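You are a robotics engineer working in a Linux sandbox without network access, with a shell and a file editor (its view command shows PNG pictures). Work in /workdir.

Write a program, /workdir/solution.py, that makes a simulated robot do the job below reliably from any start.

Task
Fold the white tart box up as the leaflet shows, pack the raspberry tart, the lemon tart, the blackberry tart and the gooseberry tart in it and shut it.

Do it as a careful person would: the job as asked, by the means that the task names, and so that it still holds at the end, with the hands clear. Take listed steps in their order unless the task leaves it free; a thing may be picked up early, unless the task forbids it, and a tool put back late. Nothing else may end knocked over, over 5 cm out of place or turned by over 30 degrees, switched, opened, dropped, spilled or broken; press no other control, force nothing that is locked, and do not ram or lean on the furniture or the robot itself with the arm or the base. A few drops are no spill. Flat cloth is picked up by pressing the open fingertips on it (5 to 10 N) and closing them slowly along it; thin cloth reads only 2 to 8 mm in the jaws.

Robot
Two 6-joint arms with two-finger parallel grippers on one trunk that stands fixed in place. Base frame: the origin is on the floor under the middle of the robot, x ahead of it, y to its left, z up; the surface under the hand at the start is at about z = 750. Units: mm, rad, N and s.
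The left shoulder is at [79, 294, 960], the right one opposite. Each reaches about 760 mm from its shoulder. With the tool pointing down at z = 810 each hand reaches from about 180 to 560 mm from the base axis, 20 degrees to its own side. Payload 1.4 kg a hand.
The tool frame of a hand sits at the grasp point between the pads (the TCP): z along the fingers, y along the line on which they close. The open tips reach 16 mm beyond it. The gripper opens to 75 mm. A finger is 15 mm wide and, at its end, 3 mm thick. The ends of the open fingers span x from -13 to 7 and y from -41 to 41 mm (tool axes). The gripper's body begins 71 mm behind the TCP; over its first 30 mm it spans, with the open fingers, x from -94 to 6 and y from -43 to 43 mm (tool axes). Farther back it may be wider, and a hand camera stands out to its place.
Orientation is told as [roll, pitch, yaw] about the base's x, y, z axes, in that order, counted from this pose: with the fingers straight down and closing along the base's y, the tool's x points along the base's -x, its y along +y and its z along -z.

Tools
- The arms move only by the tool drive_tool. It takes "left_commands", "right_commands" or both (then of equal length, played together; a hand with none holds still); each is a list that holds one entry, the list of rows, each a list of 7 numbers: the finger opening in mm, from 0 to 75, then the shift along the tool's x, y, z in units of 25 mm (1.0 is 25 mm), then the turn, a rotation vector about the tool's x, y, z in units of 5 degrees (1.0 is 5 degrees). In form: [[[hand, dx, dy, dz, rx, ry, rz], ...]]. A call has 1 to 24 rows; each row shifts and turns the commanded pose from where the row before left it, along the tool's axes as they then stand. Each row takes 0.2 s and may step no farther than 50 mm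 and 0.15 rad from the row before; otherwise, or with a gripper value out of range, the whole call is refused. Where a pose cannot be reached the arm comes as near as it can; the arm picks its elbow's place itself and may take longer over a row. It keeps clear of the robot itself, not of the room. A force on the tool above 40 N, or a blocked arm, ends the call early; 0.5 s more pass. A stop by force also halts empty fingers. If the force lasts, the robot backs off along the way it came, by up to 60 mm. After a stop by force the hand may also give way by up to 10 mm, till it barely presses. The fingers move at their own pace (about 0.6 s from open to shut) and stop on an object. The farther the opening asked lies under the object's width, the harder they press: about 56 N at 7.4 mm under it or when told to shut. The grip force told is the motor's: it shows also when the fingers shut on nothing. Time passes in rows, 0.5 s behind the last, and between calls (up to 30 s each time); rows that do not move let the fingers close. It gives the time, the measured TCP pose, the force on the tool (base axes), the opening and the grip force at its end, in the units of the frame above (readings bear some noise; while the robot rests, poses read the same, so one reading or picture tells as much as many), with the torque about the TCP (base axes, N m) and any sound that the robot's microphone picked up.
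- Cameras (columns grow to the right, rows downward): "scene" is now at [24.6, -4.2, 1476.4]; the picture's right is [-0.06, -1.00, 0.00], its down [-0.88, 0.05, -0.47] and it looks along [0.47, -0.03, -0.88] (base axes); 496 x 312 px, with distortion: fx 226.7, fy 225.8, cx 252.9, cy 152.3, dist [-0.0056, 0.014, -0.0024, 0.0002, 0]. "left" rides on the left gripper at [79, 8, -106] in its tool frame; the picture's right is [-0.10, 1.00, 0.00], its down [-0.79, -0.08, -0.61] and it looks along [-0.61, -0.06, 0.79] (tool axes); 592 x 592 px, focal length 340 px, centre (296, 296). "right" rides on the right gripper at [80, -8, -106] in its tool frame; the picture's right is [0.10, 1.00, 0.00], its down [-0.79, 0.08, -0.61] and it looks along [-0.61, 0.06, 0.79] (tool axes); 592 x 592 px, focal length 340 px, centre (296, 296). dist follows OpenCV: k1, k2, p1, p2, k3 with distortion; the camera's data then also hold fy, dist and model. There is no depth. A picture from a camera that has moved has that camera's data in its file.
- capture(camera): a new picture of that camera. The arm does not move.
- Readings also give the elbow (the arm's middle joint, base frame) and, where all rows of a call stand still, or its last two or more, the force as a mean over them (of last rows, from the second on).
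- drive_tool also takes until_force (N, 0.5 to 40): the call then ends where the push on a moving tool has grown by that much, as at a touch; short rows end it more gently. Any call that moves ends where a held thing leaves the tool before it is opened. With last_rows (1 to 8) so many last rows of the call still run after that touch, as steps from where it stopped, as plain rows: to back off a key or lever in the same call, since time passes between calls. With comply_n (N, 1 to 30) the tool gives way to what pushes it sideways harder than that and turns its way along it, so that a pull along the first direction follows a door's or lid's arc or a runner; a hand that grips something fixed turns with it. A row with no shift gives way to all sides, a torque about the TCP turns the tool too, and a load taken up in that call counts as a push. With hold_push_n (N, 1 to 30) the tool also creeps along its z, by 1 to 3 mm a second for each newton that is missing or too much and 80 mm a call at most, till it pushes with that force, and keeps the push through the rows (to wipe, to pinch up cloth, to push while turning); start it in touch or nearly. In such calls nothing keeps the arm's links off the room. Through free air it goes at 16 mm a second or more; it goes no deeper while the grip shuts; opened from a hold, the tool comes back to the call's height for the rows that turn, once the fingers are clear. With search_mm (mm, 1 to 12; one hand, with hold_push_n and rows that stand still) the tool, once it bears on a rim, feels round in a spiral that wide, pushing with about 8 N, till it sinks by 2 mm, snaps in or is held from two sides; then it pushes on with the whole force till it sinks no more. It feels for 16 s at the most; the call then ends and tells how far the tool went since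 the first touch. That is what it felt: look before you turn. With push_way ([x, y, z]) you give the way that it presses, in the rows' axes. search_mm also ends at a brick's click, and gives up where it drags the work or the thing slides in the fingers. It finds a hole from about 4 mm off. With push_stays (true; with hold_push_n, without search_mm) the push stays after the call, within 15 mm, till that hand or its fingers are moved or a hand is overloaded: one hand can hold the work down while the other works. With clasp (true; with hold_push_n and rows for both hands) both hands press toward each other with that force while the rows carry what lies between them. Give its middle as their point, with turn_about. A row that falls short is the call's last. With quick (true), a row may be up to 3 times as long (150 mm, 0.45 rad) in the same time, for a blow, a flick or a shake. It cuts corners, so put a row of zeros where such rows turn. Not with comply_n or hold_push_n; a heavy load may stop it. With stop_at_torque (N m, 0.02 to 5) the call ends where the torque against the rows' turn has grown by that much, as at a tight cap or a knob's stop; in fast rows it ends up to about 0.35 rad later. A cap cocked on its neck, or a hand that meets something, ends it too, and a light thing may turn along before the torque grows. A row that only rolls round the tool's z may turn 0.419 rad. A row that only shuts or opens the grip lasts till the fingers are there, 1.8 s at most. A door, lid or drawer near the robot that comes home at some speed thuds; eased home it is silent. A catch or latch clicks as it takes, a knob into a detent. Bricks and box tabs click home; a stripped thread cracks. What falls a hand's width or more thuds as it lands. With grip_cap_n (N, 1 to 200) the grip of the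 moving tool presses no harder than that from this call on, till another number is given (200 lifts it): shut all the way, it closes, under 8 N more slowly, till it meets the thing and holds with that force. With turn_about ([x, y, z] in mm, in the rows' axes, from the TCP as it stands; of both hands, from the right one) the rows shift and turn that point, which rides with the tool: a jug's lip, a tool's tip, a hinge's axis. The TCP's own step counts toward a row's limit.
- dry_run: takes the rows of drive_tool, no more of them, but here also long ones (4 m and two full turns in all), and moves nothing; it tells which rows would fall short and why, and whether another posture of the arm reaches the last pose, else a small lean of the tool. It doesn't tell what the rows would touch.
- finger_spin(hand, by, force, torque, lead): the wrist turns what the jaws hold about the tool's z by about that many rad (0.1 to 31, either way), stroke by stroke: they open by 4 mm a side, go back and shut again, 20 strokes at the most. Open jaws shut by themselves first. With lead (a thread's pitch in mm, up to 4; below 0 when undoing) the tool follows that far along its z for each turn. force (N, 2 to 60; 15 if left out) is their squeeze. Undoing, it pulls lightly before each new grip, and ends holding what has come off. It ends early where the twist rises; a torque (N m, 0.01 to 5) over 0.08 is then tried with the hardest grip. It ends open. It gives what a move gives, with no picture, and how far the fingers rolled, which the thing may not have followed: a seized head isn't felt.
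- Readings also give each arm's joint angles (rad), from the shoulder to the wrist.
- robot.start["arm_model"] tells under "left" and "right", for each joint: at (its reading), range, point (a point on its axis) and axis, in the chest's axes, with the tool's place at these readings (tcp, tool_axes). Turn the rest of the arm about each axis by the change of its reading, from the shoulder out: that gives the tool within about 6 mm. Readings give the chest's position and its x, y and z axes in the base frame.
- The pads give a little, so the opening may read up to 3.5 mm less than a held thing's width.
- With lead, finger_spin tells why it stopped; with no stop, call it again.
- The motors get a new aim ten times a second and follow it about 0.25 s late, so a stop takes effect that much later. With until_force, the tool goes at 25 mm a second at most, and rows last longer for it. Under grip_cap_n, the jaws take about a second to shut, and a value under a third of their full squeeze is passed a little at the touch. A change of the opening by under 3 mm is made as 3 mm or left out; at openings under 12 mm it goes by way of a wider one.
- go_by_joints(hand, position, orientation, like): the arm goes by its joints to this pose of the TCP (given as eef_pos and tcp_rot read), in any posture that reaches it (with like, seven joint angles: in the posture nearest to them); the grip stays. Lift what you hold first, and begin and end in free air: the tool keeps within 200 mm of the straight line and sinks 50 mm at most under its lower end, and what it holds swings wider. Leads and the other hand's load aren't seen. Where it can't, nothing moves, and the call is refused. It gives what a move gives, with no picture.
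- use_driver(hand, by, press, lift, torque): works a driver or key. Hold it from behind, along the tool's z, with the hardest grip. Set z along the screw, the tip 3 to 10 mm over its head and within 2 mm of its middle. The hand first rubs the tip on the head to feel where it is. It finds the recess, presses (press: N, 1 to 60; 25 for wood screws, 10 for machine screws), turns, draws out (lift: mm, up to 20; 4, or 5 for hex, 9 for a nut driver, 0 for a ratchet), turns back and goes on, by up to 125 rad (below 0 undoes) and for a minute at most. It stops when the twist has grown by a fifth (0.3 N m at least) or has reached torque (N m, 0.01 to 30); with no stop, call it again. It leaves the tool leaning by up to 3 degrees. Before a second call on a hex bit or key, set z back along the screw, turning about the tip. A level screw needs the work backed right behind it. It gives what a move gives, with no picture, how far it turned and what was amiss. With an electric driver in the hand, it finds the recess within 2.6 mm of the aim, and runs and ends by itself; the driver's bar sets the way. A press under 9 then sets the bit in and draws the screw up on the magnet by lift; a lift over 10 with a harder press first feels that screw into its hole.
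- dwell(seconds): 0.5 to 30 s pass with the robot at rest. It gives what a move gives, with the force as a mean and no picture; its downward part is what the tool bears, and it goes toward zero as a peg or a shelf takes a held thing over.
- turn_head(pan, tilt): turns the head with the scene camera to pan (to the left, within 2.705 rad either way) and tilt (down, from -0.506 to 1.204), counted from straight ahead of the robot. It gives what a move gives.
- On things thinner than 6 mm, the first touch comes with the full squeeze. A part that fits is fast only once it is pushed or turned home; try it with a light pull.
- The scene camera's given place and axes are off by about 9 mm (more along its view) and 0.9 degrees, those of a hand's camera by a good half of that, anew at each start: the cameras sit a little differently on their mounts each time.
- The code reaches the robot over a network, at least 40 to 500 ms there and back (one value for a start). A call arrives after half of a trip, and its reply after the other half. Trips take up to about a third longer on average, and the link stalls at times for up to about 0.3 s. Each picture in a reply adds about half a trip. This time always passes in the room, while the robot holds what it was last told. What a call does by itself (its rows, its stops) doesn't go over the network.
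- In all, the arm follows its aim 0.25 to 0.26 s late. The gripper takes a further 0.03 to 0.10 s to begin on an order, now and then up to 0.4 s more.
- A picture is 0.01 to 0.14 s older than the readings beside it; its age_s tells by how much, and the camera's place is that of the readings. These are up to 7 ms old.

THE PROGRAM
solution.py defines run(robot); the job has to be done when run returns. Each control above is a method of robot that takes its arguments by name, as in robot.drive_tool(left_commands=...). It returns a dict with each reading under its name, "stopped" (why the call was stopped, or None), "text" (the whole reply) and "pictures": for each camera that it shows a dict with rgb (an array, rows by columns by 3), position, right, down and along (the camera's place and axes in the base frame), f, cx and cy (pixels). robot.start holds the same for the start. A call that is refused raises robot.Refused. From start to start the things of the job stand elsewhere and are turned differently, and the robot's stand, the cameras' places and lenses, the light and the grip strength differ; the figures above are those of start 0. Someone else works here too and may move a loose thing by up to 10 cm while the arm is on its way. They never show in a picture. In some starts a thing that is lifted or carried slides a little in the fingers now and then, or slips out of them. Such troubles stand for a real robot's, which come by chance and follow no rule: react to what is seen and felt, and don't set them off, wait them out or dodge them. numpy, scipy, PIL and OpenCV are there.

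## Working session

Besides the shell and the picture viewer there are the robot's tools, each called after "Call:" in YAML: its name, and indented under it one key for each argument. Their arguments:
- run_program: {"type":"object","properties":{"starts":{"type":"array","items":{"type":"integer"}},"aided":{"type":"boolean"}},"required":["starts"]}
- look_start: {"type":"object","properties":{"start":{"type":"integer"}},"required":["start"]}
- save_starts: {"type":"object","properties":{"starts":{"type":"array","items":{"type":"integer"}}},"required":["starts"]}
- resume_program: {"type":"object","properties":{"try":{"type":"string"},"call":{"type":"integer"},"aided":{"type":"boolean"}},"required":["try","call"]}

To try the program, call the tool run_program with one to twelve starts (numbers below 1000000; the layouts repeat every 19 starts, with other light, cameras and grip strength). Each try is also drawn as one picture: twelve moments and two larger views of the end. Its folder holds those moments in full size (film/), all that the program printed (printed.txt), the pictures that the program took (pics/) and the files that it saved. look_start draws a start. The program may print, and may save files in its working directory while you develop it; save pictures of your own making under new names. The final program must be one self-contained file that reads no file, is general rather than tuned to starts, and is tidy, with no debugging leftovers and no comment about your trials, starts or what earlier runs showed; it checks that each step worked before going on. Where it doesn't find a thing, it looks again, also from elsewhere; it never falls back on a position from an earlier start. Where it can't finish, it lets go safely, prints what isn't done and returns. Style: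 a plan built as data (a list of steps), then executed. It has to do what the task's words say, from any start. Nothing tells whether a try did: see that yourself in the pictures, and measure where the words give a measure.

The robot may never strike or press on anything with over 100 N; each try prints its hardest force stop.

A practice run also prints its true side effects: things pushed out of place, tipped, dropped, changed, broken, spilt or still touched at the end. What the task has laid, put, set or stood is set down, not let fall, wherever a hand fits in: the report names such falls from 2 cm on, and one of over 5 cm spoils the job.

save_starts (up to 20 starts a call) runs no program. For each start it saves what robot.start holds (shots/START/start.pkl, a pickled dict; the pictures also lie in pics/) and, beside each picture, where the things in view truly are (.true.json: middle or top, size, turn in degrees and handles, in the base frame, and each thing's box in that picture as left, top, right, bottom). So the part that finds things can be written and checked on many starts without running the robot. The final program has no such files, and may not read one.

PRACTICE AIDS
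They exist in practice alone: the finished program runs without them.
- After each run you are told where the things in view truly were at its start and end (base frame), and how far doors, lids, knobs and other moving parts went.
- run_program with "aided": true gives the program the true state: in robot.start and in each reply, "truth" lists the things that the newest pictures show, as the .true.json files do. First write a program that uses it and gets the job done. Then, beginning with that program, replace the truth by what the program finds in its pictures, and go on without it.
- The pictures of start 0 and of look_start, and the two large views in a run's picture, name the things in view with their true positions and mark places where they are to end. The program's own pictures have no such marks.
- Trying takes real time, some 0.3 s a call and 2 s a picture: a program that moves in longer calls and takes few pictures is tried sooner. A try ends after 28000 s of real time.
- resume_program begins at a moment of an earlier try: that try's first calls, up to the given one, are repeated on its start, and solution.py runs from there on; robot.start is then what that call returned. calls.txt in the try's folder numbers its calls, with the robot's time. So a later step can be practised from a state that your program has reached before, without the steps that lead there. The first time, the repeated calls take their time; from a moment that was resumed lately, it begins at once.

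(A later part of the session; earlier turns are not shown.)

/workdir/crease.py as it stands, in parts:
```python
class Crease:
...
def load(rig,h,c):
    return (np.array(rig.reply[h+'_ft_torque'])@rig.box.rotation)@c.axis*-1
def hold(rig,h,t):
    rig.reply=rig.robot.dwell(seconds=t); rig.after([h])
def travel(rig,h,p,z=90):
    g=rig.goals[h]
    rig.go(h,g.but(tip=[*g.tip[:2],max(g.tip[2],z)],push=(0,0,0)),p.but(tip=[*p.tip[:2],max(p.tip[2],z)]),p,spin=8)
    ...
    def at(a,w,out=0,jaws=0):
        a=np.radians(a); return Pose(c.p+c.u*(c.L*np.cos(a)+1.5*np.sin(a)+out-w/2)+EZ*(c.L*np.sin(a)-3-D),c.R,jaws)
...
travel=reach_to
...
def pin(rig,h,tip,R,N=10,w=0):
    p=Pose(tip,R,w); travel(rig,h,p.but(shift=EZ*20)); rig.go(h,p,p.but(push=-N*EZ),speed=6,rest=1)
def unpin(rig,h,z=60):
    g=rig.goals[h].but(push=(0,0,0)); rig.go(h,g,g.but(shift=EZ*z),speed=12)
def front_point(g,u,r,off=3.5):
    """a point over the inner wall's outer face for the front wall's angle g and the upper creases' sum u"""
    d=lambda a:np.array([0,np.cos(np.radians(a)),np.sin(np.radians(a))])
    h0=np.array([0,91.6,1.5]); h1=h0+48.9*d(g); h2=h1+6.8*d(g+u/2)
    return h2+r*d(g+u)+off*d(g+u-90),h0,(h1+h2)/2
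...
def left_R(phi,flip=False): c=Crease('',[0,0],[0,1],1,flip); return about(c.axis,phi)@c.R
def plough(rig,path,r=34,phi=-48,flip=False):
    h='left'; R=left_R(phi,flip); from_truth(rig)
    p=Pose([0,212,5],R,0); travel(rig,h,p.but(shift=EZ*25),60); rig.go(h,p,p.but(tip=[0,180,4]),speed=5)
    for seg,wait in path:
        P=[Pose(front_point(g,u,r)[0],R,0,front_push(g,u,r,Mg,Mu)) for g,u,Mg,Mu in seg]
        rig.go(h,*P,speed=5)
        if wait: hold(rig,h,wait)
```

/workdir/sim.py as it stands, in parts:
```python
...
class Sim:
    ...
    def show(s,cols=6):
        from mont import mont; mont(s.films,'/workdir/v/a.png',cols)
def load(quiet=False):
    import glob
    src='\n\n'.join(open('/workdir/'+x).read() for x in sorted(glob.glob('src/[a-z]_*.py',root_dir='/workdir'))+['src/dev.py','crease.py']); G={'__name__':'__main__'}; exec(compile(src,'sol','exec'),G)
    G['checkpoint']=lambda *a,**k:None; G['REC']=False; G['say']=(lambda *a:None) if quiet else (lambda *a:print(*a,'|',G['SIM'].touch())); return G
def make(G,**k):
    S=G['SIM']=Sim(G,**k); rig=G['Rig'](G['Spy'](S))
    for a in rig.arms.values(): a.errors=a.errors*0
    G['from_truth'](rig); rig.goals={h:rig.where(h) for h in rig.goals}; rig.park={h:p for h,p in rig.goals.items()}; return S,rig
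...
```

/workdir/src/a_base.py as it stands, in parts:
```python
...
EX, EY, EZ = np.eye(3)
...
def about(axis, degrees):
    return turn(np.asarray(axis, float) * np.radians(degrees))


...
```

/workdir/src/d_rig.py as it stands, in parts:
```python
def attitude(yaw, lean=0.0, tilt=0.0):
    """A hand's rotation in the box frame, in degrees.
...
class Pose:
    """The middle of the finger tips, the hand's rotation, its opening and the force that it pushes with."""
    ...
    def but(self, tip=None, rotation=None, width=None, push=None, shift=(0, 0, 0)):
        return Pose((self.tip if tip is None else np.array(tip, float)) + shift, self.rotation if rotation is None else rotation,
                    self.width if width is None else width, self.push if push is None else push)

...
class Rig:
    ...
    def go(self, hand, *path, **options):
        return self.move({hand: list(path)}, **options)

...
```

View /workdir/v/a.png

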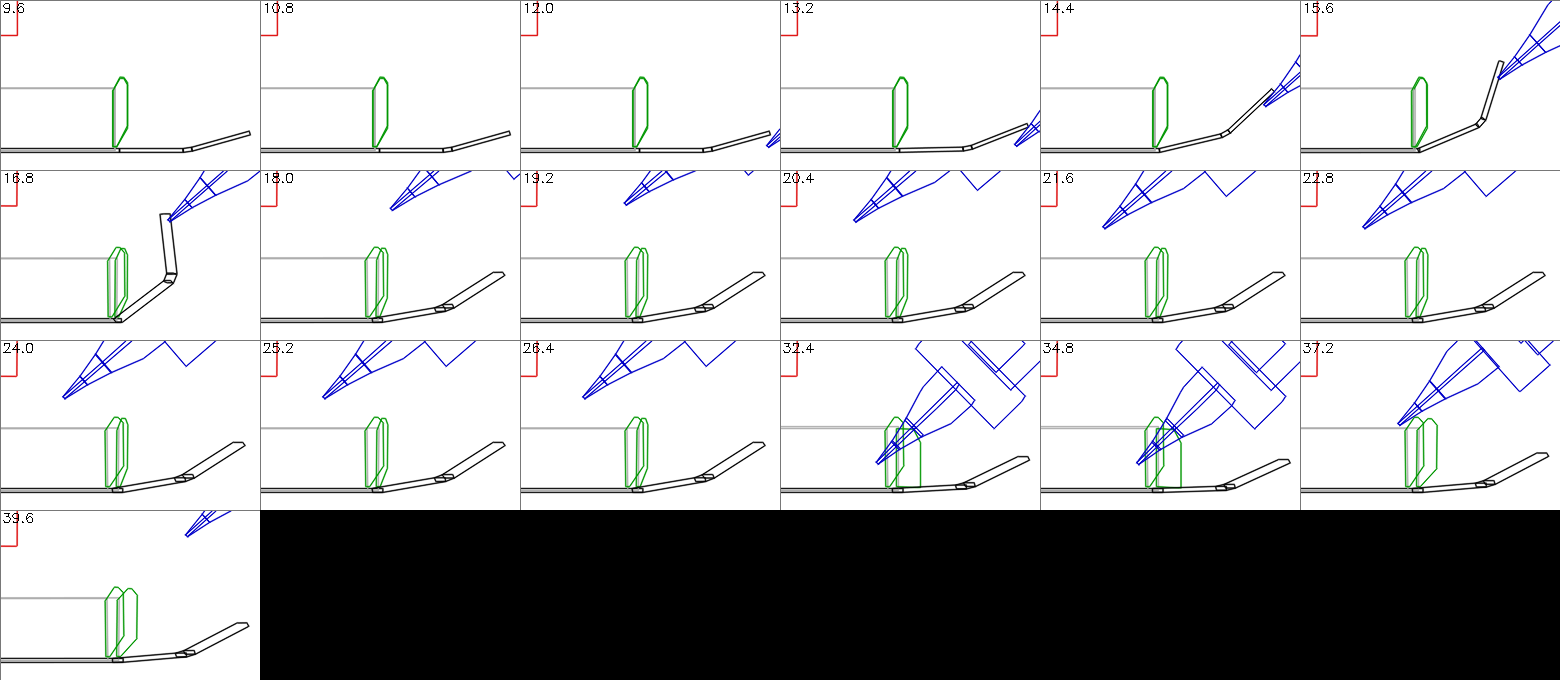

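```bash
cd /workdir && python3 - <<'E'
s=open('crease.py').read()
s=s[:s.index('def plough')]
s+='''def dirv(a): return np.array([0,np.cos(np.radians(a)),np.sin(np.radians(a))])
def curl(rig,path,R,r=33,wait=5):
    P=[Pose(front_point(g,u,r)[0],R,0,dirv(g+u+90)*F) for g,u,F in path]
    rig.go('left',*P,speed=4); hold(rig,'left',wait)
def raise_wall(rig,R,g0,r=38,top=93,wait=7):
    h='left'; at=lambda g,F:Pose(np.array([0,91.6,1.5])+dirv(g)*r+dirv(g-90)*3.5,R,0,dirv(g+90)*F)
    rig.go(h,Pose([0,175,25],R,0),Pose([0,160,5],R,0),Pose([0,130,4],R,0),speed=6)
    rig.go(h,*[at(g,min(g-g0,45)/6) for g in np.linspace(g0+6,top,8)],speed=4); hold(rig,h,wait)
    rig.go(h,at(70,3),at(50,0),Pose([0,160,40],R,0),Pose([0,200,90],R,0),speed=7)
def straddle(rig,path,r=34,phi=0,flip=True):
    h='right'; R=left_R(phi,flip); u=about(EX,phi)@EY; P=[]
    for g,up,F,w in path:
        p=front_point(g,up,r,2)[0]; P.append(Pose(p+u*w/2,R,w,-EZ*F))
    travel(rig,h,P[0].but(shift=EZ*25),110); rig.go(h,P[0],speed=5)
    rig.go(h,*P,speed=2.5,rest=2,grip_cap_n=200); rig.go(h,P[-1].but(width=0),rest=4)
'''
open('crease.py','w').write(s)
E
cat > s6.py <<'E'
from sim import *
G=load(); globals().update(G); h='right'
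S,rig=make(G,box=(390,-250,5),ang={'FS':76,'NS':74,'FFe':82,'NFe':82,'FBe':82,'NBe':82,'WT':8,'IW':8})
pin(rig,h,[0,15,3],attitude(0,0,15),20); R=left_R(-48)
p=Pose([0,212,5],R,0); travel(rig,'left',p.but(shift=EZ*25),60); rig.go('left',p,p.but(tip=[0,180,4]),speed=5)
S.every=1.4; S.centre=(0,100,50); S.views=[(90,0)]; S.zoom=1.3; S.size=(160,220)
curl(rig,[(12,32,2),(28,52,3),(38,75,4),(40,95,4),(34,125,5),(24,155,5),(16,175,6)],R)
g=rig.goals['left'].but(push=(0,0,0)); rig.go('left',g,g.but(shift=[0,25,45]),g.but(shift=[0,70,45]),speed=8)
raise_wall(rig,R,15); unpin(rig,h,80)
S.films=S.films[:7]+S.films[10:19]+S.films[24::2]
straddle(rig,[(52,100,0,75),(55,112,5,75),(70,120,8,62),(84,135,8,45),(90,155,5,28),(90,175,2,13)])
S.show(7)
E
python3 s6.py | cut -c1-290 | sed 's/ r g\[0,15.*B3/ B3/; s/ M\[[^ ]*//; s/.Be82 //g'
```

```text
#1 B389,-249,751,5 FFe82 FS76 IW8 NFe82 NS74 WT8   | 
#2 B389,-249,751,4 FFe82 FS76 IW8 NFe82 NS74 WT8   | B/r.ta9 B/r.tb11
#3 l g[0,212,30] e[-0.5,0.3,-0.4] w0 F[0,0,0] r[0,0,0] G26 B389,-249,751,5 FFe82 FS76 IW8 NFe82 NS74 WT8   | B/r.ta9 B/r.tb11
#4 l g[0,180,4] e[0.3,1.0,-1.1] w0 F[0,1,0] r[0,0,0] G26 B389,-249,751,5 FFe82 FS76 IW10 NFe82 NS74 WT10   | B/r.ta11 B/r.tb13 IW/l.tb1
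#5 l g[0,132,67] e[1.3,-2.6,3.4] w0 F[-3,3,2] r[-1,0,0] G26 B389,-251,751,5 FFe82 FS76 FW33 IW33 NFe82 NS74 WT36   | B/r.ta13 B/r.tb17 IW/l.tb4
#6 l g[0,104,19] e[0.9,-2.4,3.8] w0 F[-2,-1,8] r[-1,0,0] G26 B388,-252,751,6 FFe82 FS76 IW80 NFe82 NS74 WT80   | B/r.ta13 B/r.tb15 IW/l.ta4 IW/l.tb4
#7 l g[0,104,19] e[1.7,-0.3,0.0] w0 F[2,2,5] r[0,0,0] G26 B388,-250,751,6 FFe83 FS76 IW85 NFe83 NS74 WT81   | B/r.ta9 B/r.tb11 IW/l.ta4 IW/l.tb2
#8 l g[0,174,64] e[0.0,0.0,0.0] w0 F[0,0,0] r[0,0,0] G26 B388,-250,751,6 FFe82 FS76 FW4 IW45 NFe82 NS74 WT44   | B/r.ta12 B/r.tb14
#9 l g[0,130,4] e[-1.6,8.4,-3.6] w0 F[0,9,6] r[2,1,0] G26 B388,-250,751,6 FFe82 FS76 FW5 IW45 NFe82 NS74 WT45   | table/l.ta9 B/r.ta12 B/r.tb14 WT/l.tb2
#10 l g[0,93,40] e[-7.7,1.3,0.3] w0 F[-1,7,-2] r[0,2,-1] G26 B384,-259,751,9 FFe87 FS77 FW77 IW43 NFe90 NS76 WT41   | B/r.ta13 B/r.tb14 NFe/IW1 FW/l.ta3 FW/l.tb5
#11 l g[0,93,40] e[-9.0,-0.5,-2.3] w0 F[-2,5,0] r[0,2,-1] G26 B381,-267,751,13 FFe83 FS76 FW69 IW44 NFe84 NS75 WT43   | B/r.ta14 B/r.tb15 FW/l.ta2 FW/l.tb4
#12 l g[0,200,90] e[-0.0,-0.0,0.0] w0 F[0,0,0] r[0,0,0] G26 B383,-265,751,14 FFe82 FS76 FW38 IW45 NFe82 NS74 WT44   | B/r.ta17 B/r.tb19
#13 B385,-260,751,14 FFe82 FS76 FW38 IW45 NFe82 NS74 WT44   | Traceback (most recent call last):
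  File "/workdir/s6.py", line 11, in <module>
    straddle(rig,[(52,100,0,75),(55,112,5,75),(70,120,8,62),(84,135,8,45),(90,155,5,28),(90,175,2,13)])
    ~~~~~~~~^^^^^^^^^^^^^^^^^^^^^^^^^^^^^^^^^^^^^^^^^^^^^^^^^^^^^^^^^^^^^^^^^^^^^^^^^^^^^^^^^^^^^^^^^^^
  File "sol", line 739, in straddle
  File "sol", line 699, in reach_to
  File "sol", line 520, in go
  File "sol", line 490, in move
  File "sol", line 477, in rows_for
Trouble: the right hand cannot reach [  0. 108. 110.] of the box
```

View /workdir/v/a.png

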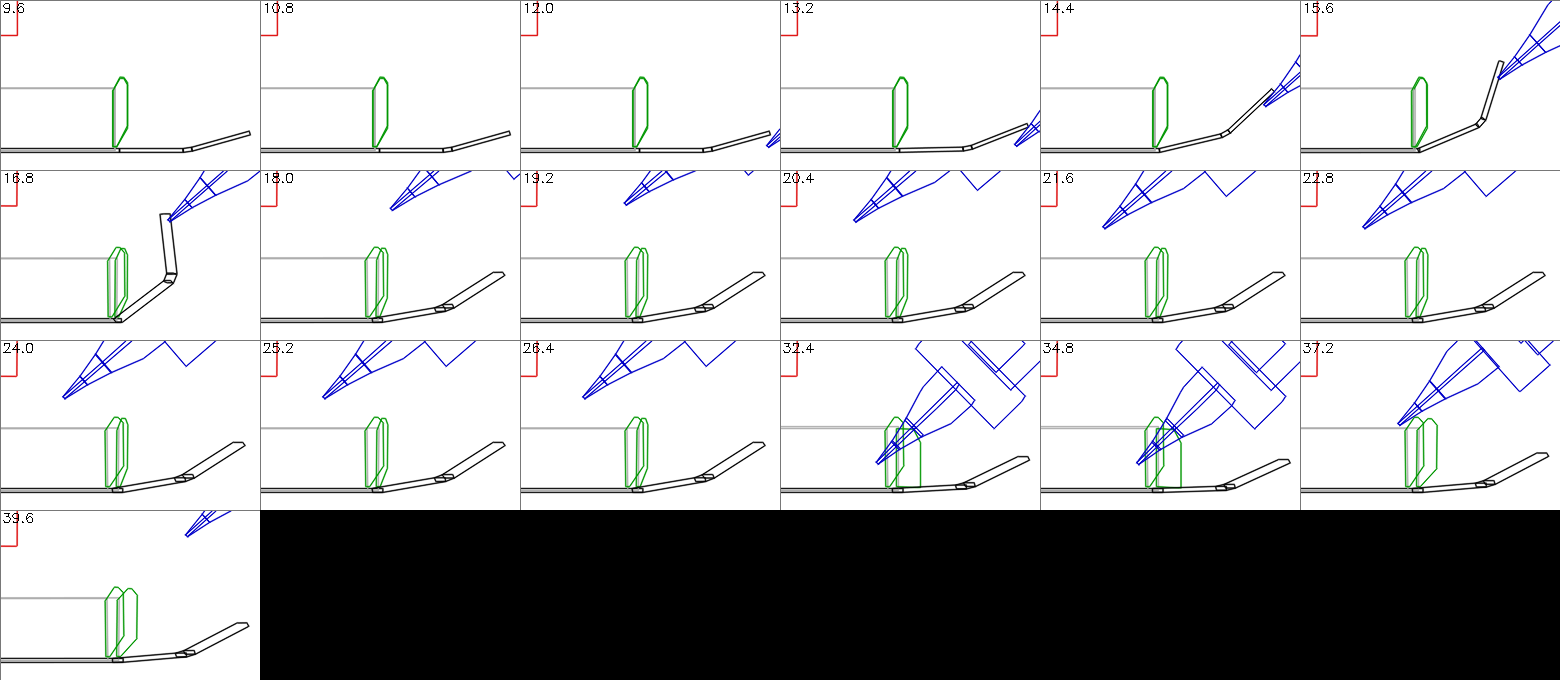

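```bash
cd /workdir
cat > s7.py <<'E'
from sim import *
G=load(); globals().update(G); h='right'
S,rig=make(G,box=(390,-250,5),ang={'FS':76,'NS':74,'FFe':82,'NFe':82,'FBe':82,'NBe':82,'WT':41,'IW':41,'FW':52})
S.centre=(0,90,50); S.views=[(90,0)]; S.zoom=1.6; S.size=(170,200)
def straddle(rig,path,r=34,phi=0,flip=False):
    h='right'; R=left_R(phi,flip); u=about(EX,phi)@EY; P=[]
    for g,up,F,w in path:
        p=front_point(g,up,r,2)[0]; P.append(Pose(p+u*w/2,R,w,-EZ*F))
    travel(rig,h,P[0].but(shift=EZ*25),110); rig.go(h,P[0],speed=5); S.every=.8
    rig.go(h,*P,speed=2.5,rest=2,grip_cap_n=200); rig.go(h,P[-1].but(width=0),rest=4)
straddle(rig,[(52,78,0,75),(55,105,5,75),(70,118,8,62),(84,135,8,45),(90,155,5,28),(90,175,2,13)],phi=-12)
S.show(7)
E
python3 s7.py | cut -c1-290 | sed 's/ M\[[^ ]*//; s/.Be82 //g'
```

```text
#1 r g[0,138,91] e[-0.0,0.0,-0.0] w75 F[0,0,0] r[0,0,0] G0 B389,-249,751,5 FFe82 FS76 FW52 IW41 NFe82 NS74 WT41   | 
#2 r g[0,138,66] e[-0.1,-0.0,0.0] w75 F[0,0,0] r[0,0,0] G0 B389,-249,751,5 FFe82 FS76 FW52 IW41 NFe82 NS74 WT41   | 
#3 r g[0,99,42] e[-6.9,-4.1,2.2] w60 F[5,0,7] r[-1,1,0] G0 B378,-265,751,1 FFe95 FS90 FW62 IW58 NFe99 NS90 WT60   | FFe/IW3 NFe/IW2 IW/r.tb8
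#4 r g[0,86,16] e[-2.4,-1.3,2.7] w14 F[-4,0,7] r[0,0,0] G10 B386,-252,755,4 tilt3 BW-4 FFe90 FS90 FW89 IW86 LID-2 NFe90 NS90 WT85   | FFe/WT3 FFe/IW5 NFe/WT3 NFe/IW5 FW/r.ta14 IW/r.tb5 IW/r.mb13
#5 r g[0,86,16] e[-1.6,1.6,2.3] w9 F[-2,-1,6] r[0,0,0] G56 B387,-252,768,4 tilt11 BW-9 FFe89 FS90 FW89 IW89 LID-6 NFe89 NS90 WT92  click | FFe/WT10 FFe/IW6 NFe/WT5 NFe/IW6 FW/r.ta25 FW/r.ma28 IW/r.tb21 IW/r.mb35
```

View /workdir/v/a.png

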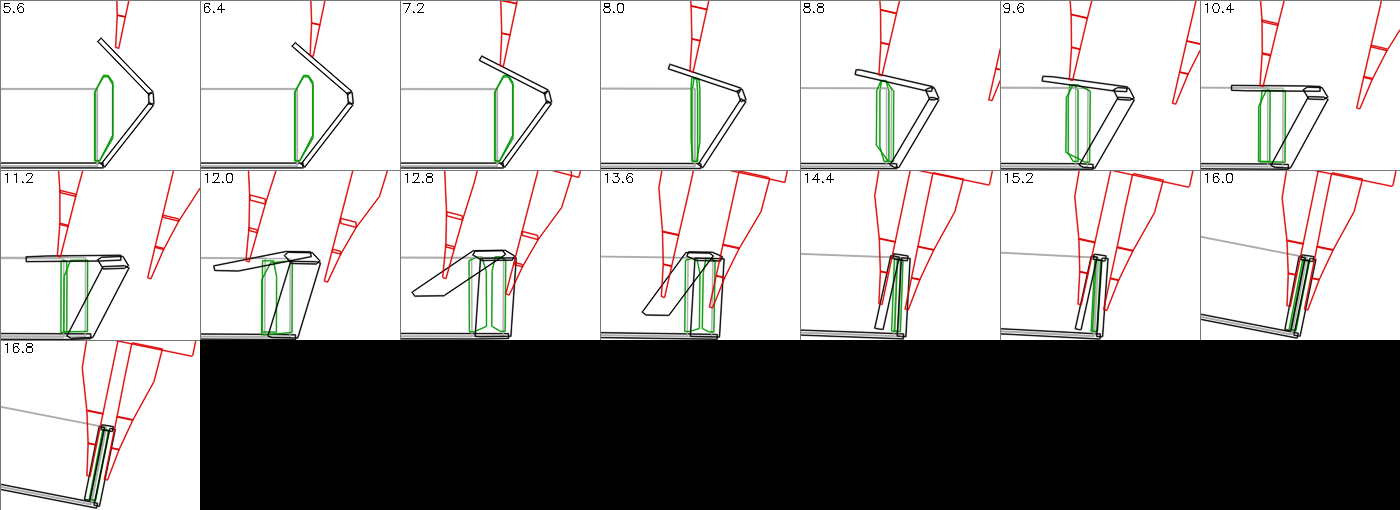

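```bash
cd /workdir && ls && wc -l src/*.py crease.py sim.py && cat src/a_base.py src/d_rig.py
```

```text
core.py
crease.py
crop.py
errfit.py
exp.py
exp_law.py
fake.py
fitall.py
fits.pkl
k2.py
k3.py
k4.py
k5.py
k6.py
k7.py
kfit.py
last.py
lay.py
lg
lib0.py
lib1.py
mk.sh
mkx.py
mont.py
pics
runs
s1.py
s2.py
s3.py
s4.py
s5.py
s6.py
s7.py
shots
sim.py
solution.py
src
start0
t1.py
v
vis.py
  109 src/a_base.py
  168 src/b_vision.py
  109 src/c_arm.py
  145 src/d_rig.py
   88 src/dev.py
  111 crease.py
  144 sim.py
  874 total
import cv2
import numpy as np
from scipy.ndimage import map_coordinates
from scipy.optimize import least_squares
from scipy.spatial.transform import Rotation

HANDS = ("left", "right")
TABLE = 750.0
CARD = 3.0
DOWN = np.diag([-1.0, 1.0, -1.0])
TIP = np.array([1.0, 0.0, 16.0])
EX, EY, EZ = np.eye(3)


class Trouble(Exception):
    """A step that cannot be finished."""


def turn(vector):
    """The rotation matrix of a rotation vector."""
    x, y, z = vector
    angle = np.sqrt(x * x + y * y + z * z)
    if angle < 1e-9:
        return np.eye(3)
    k = np.array([[0, -z, y], [z, 0, -x], [-y, x, 0]]) / angle
    return np.eye(3) + np.sin(angle) * k + (1 - np.cos(angle)) * k @ k


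def about(axis, degrees):
    return turn(np.asarray(axis, float) * np.radians(degrees))


def rotvec(matrix):
    return Rotation.from_matrix(matrix).as_rotvec()


def orthonormal(matrix):
    u, _, vt = np.linalg.svd(matrix)
    return u @ vt


def read_pose(reply, hand):
    rotation = Rotation.from_euler("xyz", reply[hand + "_tcp_rot"]).as_matrix() @ DOWN
    return np.array(reply[hand + "_eef_pos"], float), rotation


class Chain:
    """The kinematics of one arm as its motors read it."""

    JOINTS = [0, 1, 3, 4, 5, 6]
    # The give of each joint in rad per N m: in its motor, which the readings show, and behind it, which they don't.
    GIVE = np.array([1 / 300] * 3 + [1 / 11] * 3)
    HIDDEN_GIVE = np.array([0.0012, 0.0012, 0.0016, 0.0065, 0.0065, 0.0065])
    # How far friction lets each joint trail its command.
    FRICTION = np.array([0.0005, 0.003, 0.003, 0.008, 0.009, 0.009])

    def __init__(self, start, hand):
        model = start["arm_model"][hand]
        axes, origin = np.array(start["chest axes"]).T, np.array(start["chest position"])
        self.at = np.array(model["at"])[self.JOINTS]
        self.limits = np.array(model["range"])[self.JOINTS]
        self.points = np.array(model["point"])[self.JOINTS] @ axes.T + origin
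        self.axes = np.array(model["axis"])[self.JOINTS] @ axes.T
        self.axes /= np.linalg.norm(self.axes, axis=1)[:, None]
        self.tcp = axes @ np.array(model["tcp"]) + origin
        self.tool = orthonormal(axes @ np.array(model["tool_axes"]).T)

    def forward(self, q):
        """TCP position and rotation, and each joint's point and axis."""
        rotation, shift = np.eye(3), np.zeros(3)
        points, axes = np.empty((6, 3)), np.empty((6, 3))
        for i in range(6):
            points[i], axes[i] = rotation @ self.points[i] + shift, rotation @ self.axes[i]
            rotation = rotation @ turn(self.axes[i] * (q[i] - self.at[i]))
            shift = points[i] - rotation @ self.points[i]
        return rotation @ self.tcp + shift, rotation @ self.tool, points, axes

    def inverse(self, position, rotation, q):
        """The joint angles near q for a TCP pose, or None."""
        q = np.array(q, float)
        for _ in range(25):
            p, r, points, axes = self.forward(q)
            miss = np.r_[(position - p) / 200, rotvec(rotation @ r.T)]
            if np.abs(miss).max() < 2e-4:
                return q
            jac = np.r_[np.cross(axes, p - points).T / 200, axes.T]
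            step = np.linalg.solve(jac.T @ jac + 1e-4 * np.eye(6), jac.T @ miss)
            q += step * min(1.0, 0.5 / np.abs(step).max())
            q[2] = max(q[2], 0.3)
        return None

    def room(self, q):
        """How far the joints are from their nearest stop, or from the stretched elbow."""
        return min((q - self.limits[:, 0]).min(), (self.limits[:, 1] - q).min(), q[2] - 0.4)

    def effort(self, q, push):
        """The joints' torques with which the finger tips push with this force."""
        position, rotation, points, axes = self.forward(q)
        return np.cross(axes, position + rotation @ TIP - points) @ push / 1000

    def weight(self, q):
        """The torque of the links' weight on each joint."""
        _, rotation, points, axes = self.forward(q)
        centres = [(points[1] + points[2]) / 2, (points[2] + points[3]) / 2, points[4], points[5] + rotation[:, 2] * 45]
        torque = np.zeros(6)
        for centre, mass, last in zip(centres, (1.5, 1.0, 0.8, 0.75), (2, 3, 4, 6)):
            arm = centre - points[:last]
            torque[:last] += mass * 9.81e-3 * (arm[:, 0] * axes[:last, 1] - arm[:, 1] * axes[:last, 0])
        return torque
def attitude(yaw, lean=0.0, tilt=0.0):
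    """A hand's rotation in the box frame, in degrees.

    At yaw 0 the fingers close along Y and the camera is on the -X side. Lean swings the finger tips away
    from the camera's side; tilt swings them toward the tool's +y.
    """
    return about(EZ, yaw) @ about(EY, -lean) @ about(EX, tilt) @ DOWN


class Pose:
    """The middle of the finger tips, the hand's rotation, its opening and the force that it pushes with."""

    def __init__(self, tip, rotation, width=0.0, push=(0, 0, 0)):
        self.tip, self.rotation, self.width, self.push = np.array(tip, float), rotation, float(width), np.array(push, float)

    def but(self, tip=None, rotation=None, width=None, push=None, shift=(0, 0, 0)):
        return Pose((self.tip if tip is None else np.array(tip, float)) + shift, self.rotation if rotation is None else rotation,
                    self.width if width is None else width, self.push if push is None else push)

    def toward(self, other, share):
        return Pose(self.tip + (other.tip - self.tip) * share, self.rotation @ turn(rotvec(self.rotation.T @ other.rotation) * share),
                    self.width + (other.width - self.width) * share, self.push + (other.push - self.push) * share)


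class Rig:
    """Moves the finger tips to true poses in the box frame."""

    def __init__(self, robot):
        self.robot, self.reply = robot, robot.start
        self.arms = {hand: Arm(robot.start, hand) for hand in HANDS}
        self.box = Frame(400, 0, 0)
        self.trim = {hand: np.zeros(3) for hand in HANDS}
        self.goals = {hand: Pose(EZ, DOWN) for hand in HANDS}
        self.goals = {hand: self.where(hand) for hand in HANDS}

    def set_box(self, box):
        """Takes a new estimate of the box's frame; the hands stay where they are."""
        change = box.rotation.T @ self.box.rotation
        for hand, goal in self.goals.items():
            self.goals[hand] = Pose(box.local(self.box.world(goal.tip)), change @ goal.rotation, goal.width, change @ goal.push)
            self.trim[hand] = change @ self.trim[hand]
        self.box = box

    def joints(self, hand):
        """The joints' angles, less what the hand's push has bent them by."""
        arm = self.arms[hand]
        q = arm.joints(self.reply)
        return q - arm.chain.effort(q, self.box.rotation @ self.goals[hand].push) * Chain.HIDDEN_GIVE

    def where(self, hand):
        """The pose that the hand has got to."""
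        arm = self.arms[hand]
        position, rotation = arm.true_pose(self.joints(hand))
        return Pose(self.box.local(position + rotation @ TIP), self.box.rotation.T @ rotation, self.reply[hand + "_width"])

    def force(self, hand):
        return np.array(self.reply[hand + "_contact_force"]) @ self.box.rotation

    def joints_for(self, hand, pose, q, trim=np.zeros(3)):
        rotation = self.box.rotation @ pose.rotation
        return self.arms[hand].solve(self.box.world(pose.tip + trim) - rotation @ TIP, rotation, q)

    def fill(self, start, poses, speed, spin):
        """The poses with so many more between them that no row is longer than speed (mm) or spin (degrees)."""
        rows = []
        for pose in poses:
            length = max((np.linalg.norm(pose.tip - start.tip) + np.linalg.norm(pose.push - start.push)) / speed,
                         np.degrees(np.linalg.norm(rotvec(start.rotation.T @ pose.rotation))) / spin,
                         np.linalg.norm(pose.push - start.push) / 4)
            count = max(1, int(np.ceil(length - 1e-3)))
            rows += [start.toward(pose, (i + 1) / count) for i in range(count)]
            start = pose
        return rows

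    def rows_for(self, hand, poses):
        """The rows of drive_tool for these poses, and the arm's state after each."""
        arm = self.arms[hand]
        (position, rotation), q, lead, rows, angles = arm.command, arm.q, arm.lead, [], []
        for pose in poses:
            before, q = q, self.joints_for(hand, pose, q, self.trim[hand])
            if q is not None:
                lead = np.clip(lead + 2 * (q - before), -Chain.FRICTION, Chain.FRICTION)
                command = q + lead + arm.chain.effort(q, self.box.rotation @ pose.push) * (Chain.GIVE + Chain.HIDDEN_GIVE)
            if q is None or arm.chain.room(command) < 0.035:
                raise Trouble(f"the {hand} hand cannot reach {np.round(pose.tip)} of the box")
            p, r = arm.chain.forward(command)[:2]
            row = np.r_[np.clip(pose.width, 0, 75), rotation.T @ (p - position) / 25, rotvec(rotation.T @ r) / np.radians(5)]
            rows.append([float(value) for value in row])
            angles.append((q, lead, (p, r)))
            position, rotation = p, r
        return rows, angles

    def move(self, paths, speed=35.0, spin=6.5, rest=0, **options):
        """Takes each hand through its list of poses; says whether no stop came in between."""
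        poses = {hand: self.fill(self.goals[hand], path, speed, spin) for hand, path in paths.items()}
        count = max(map(len, poses.values())) + rest
        poses = {hand: path + path[-1:] * (count - len(path)) for hand, path in poses.items()}
        planned = {hand: self.rows_for(hand, path) for hand, path in poses.items()}
        for first in range(0, count, 24):
            last = min(first + 24, count)
            commands = {hand + "_commands": [rows[first:last]] for hand, (rows, _) in planned.items()}
            self.reply = self.robot.drive_tool(**commands, **options)
            short = [hand for hand in paths if f"{hand} hand out of reach" in self.reply["text"]]
            for hand, (rows, angles) in planned.items():
                arm = self.arms[hand]
                (arm.q, arm.lead, arm.command), self.goals[hand] = angles[last - 1], poses[hand][last - 1]
                if self.reply["stopped"] or hand in short:
                    self.take_over(hand)
            self.after(list(paths))
            if short:
                raise Trouble(f"the {short[0]} arm is in the robot's own way")
            if self.reply["stopped"]:
                return False
        return True

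    def take_over(self, hand):
        """Goes on from where the hand is, after a call that was cut short."""
        arm = self.arms[hand]
        arm.q, arm.command = arm.joints(self.reply), read_pose(self.reply, hand)
        arm.lead, self.trim[hand] = np.zeros(6), np.zeros(3)
        self.goals[hand] = self.goals[hand].but(push=np.zeros(3))
        self.goals[hand] = self.where(hand).but(width=self.goals[hand].width)

    def after(self, hands):
        pass

    def go(self, hand, *path, **options):
        return self.move({hand: list(path)}, **options)

    def settle(self, hand, within=1.0, rounds=3, axes=(1, 1, 1)):
        """Shifts the command until the tips rest at their goal despite the joints' friction."""
        for _ in range(rounds):
            miss = (self.goals[hand].tip - self.where(hand).tip) * axes
            if np.linalg.norm(miss) < within:
                return
            self.trim[hand] = np.clip(self.trim[hand] + 0.7 * miss, -12, 12)
            self.go(hand, self.goals[hand])

    def look(self, camera):
        """A new picture; a hand's camera is put where the calibration has it."""
        view = View(self.robot.capture(camera=camera)["pictures"][camera])
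        if camera in HANDS:
            arm = self.arms[camera]
            view.position, view.rotation = arm.camera_on(arm.true_pose(self.joints(camera)))
        return view
```

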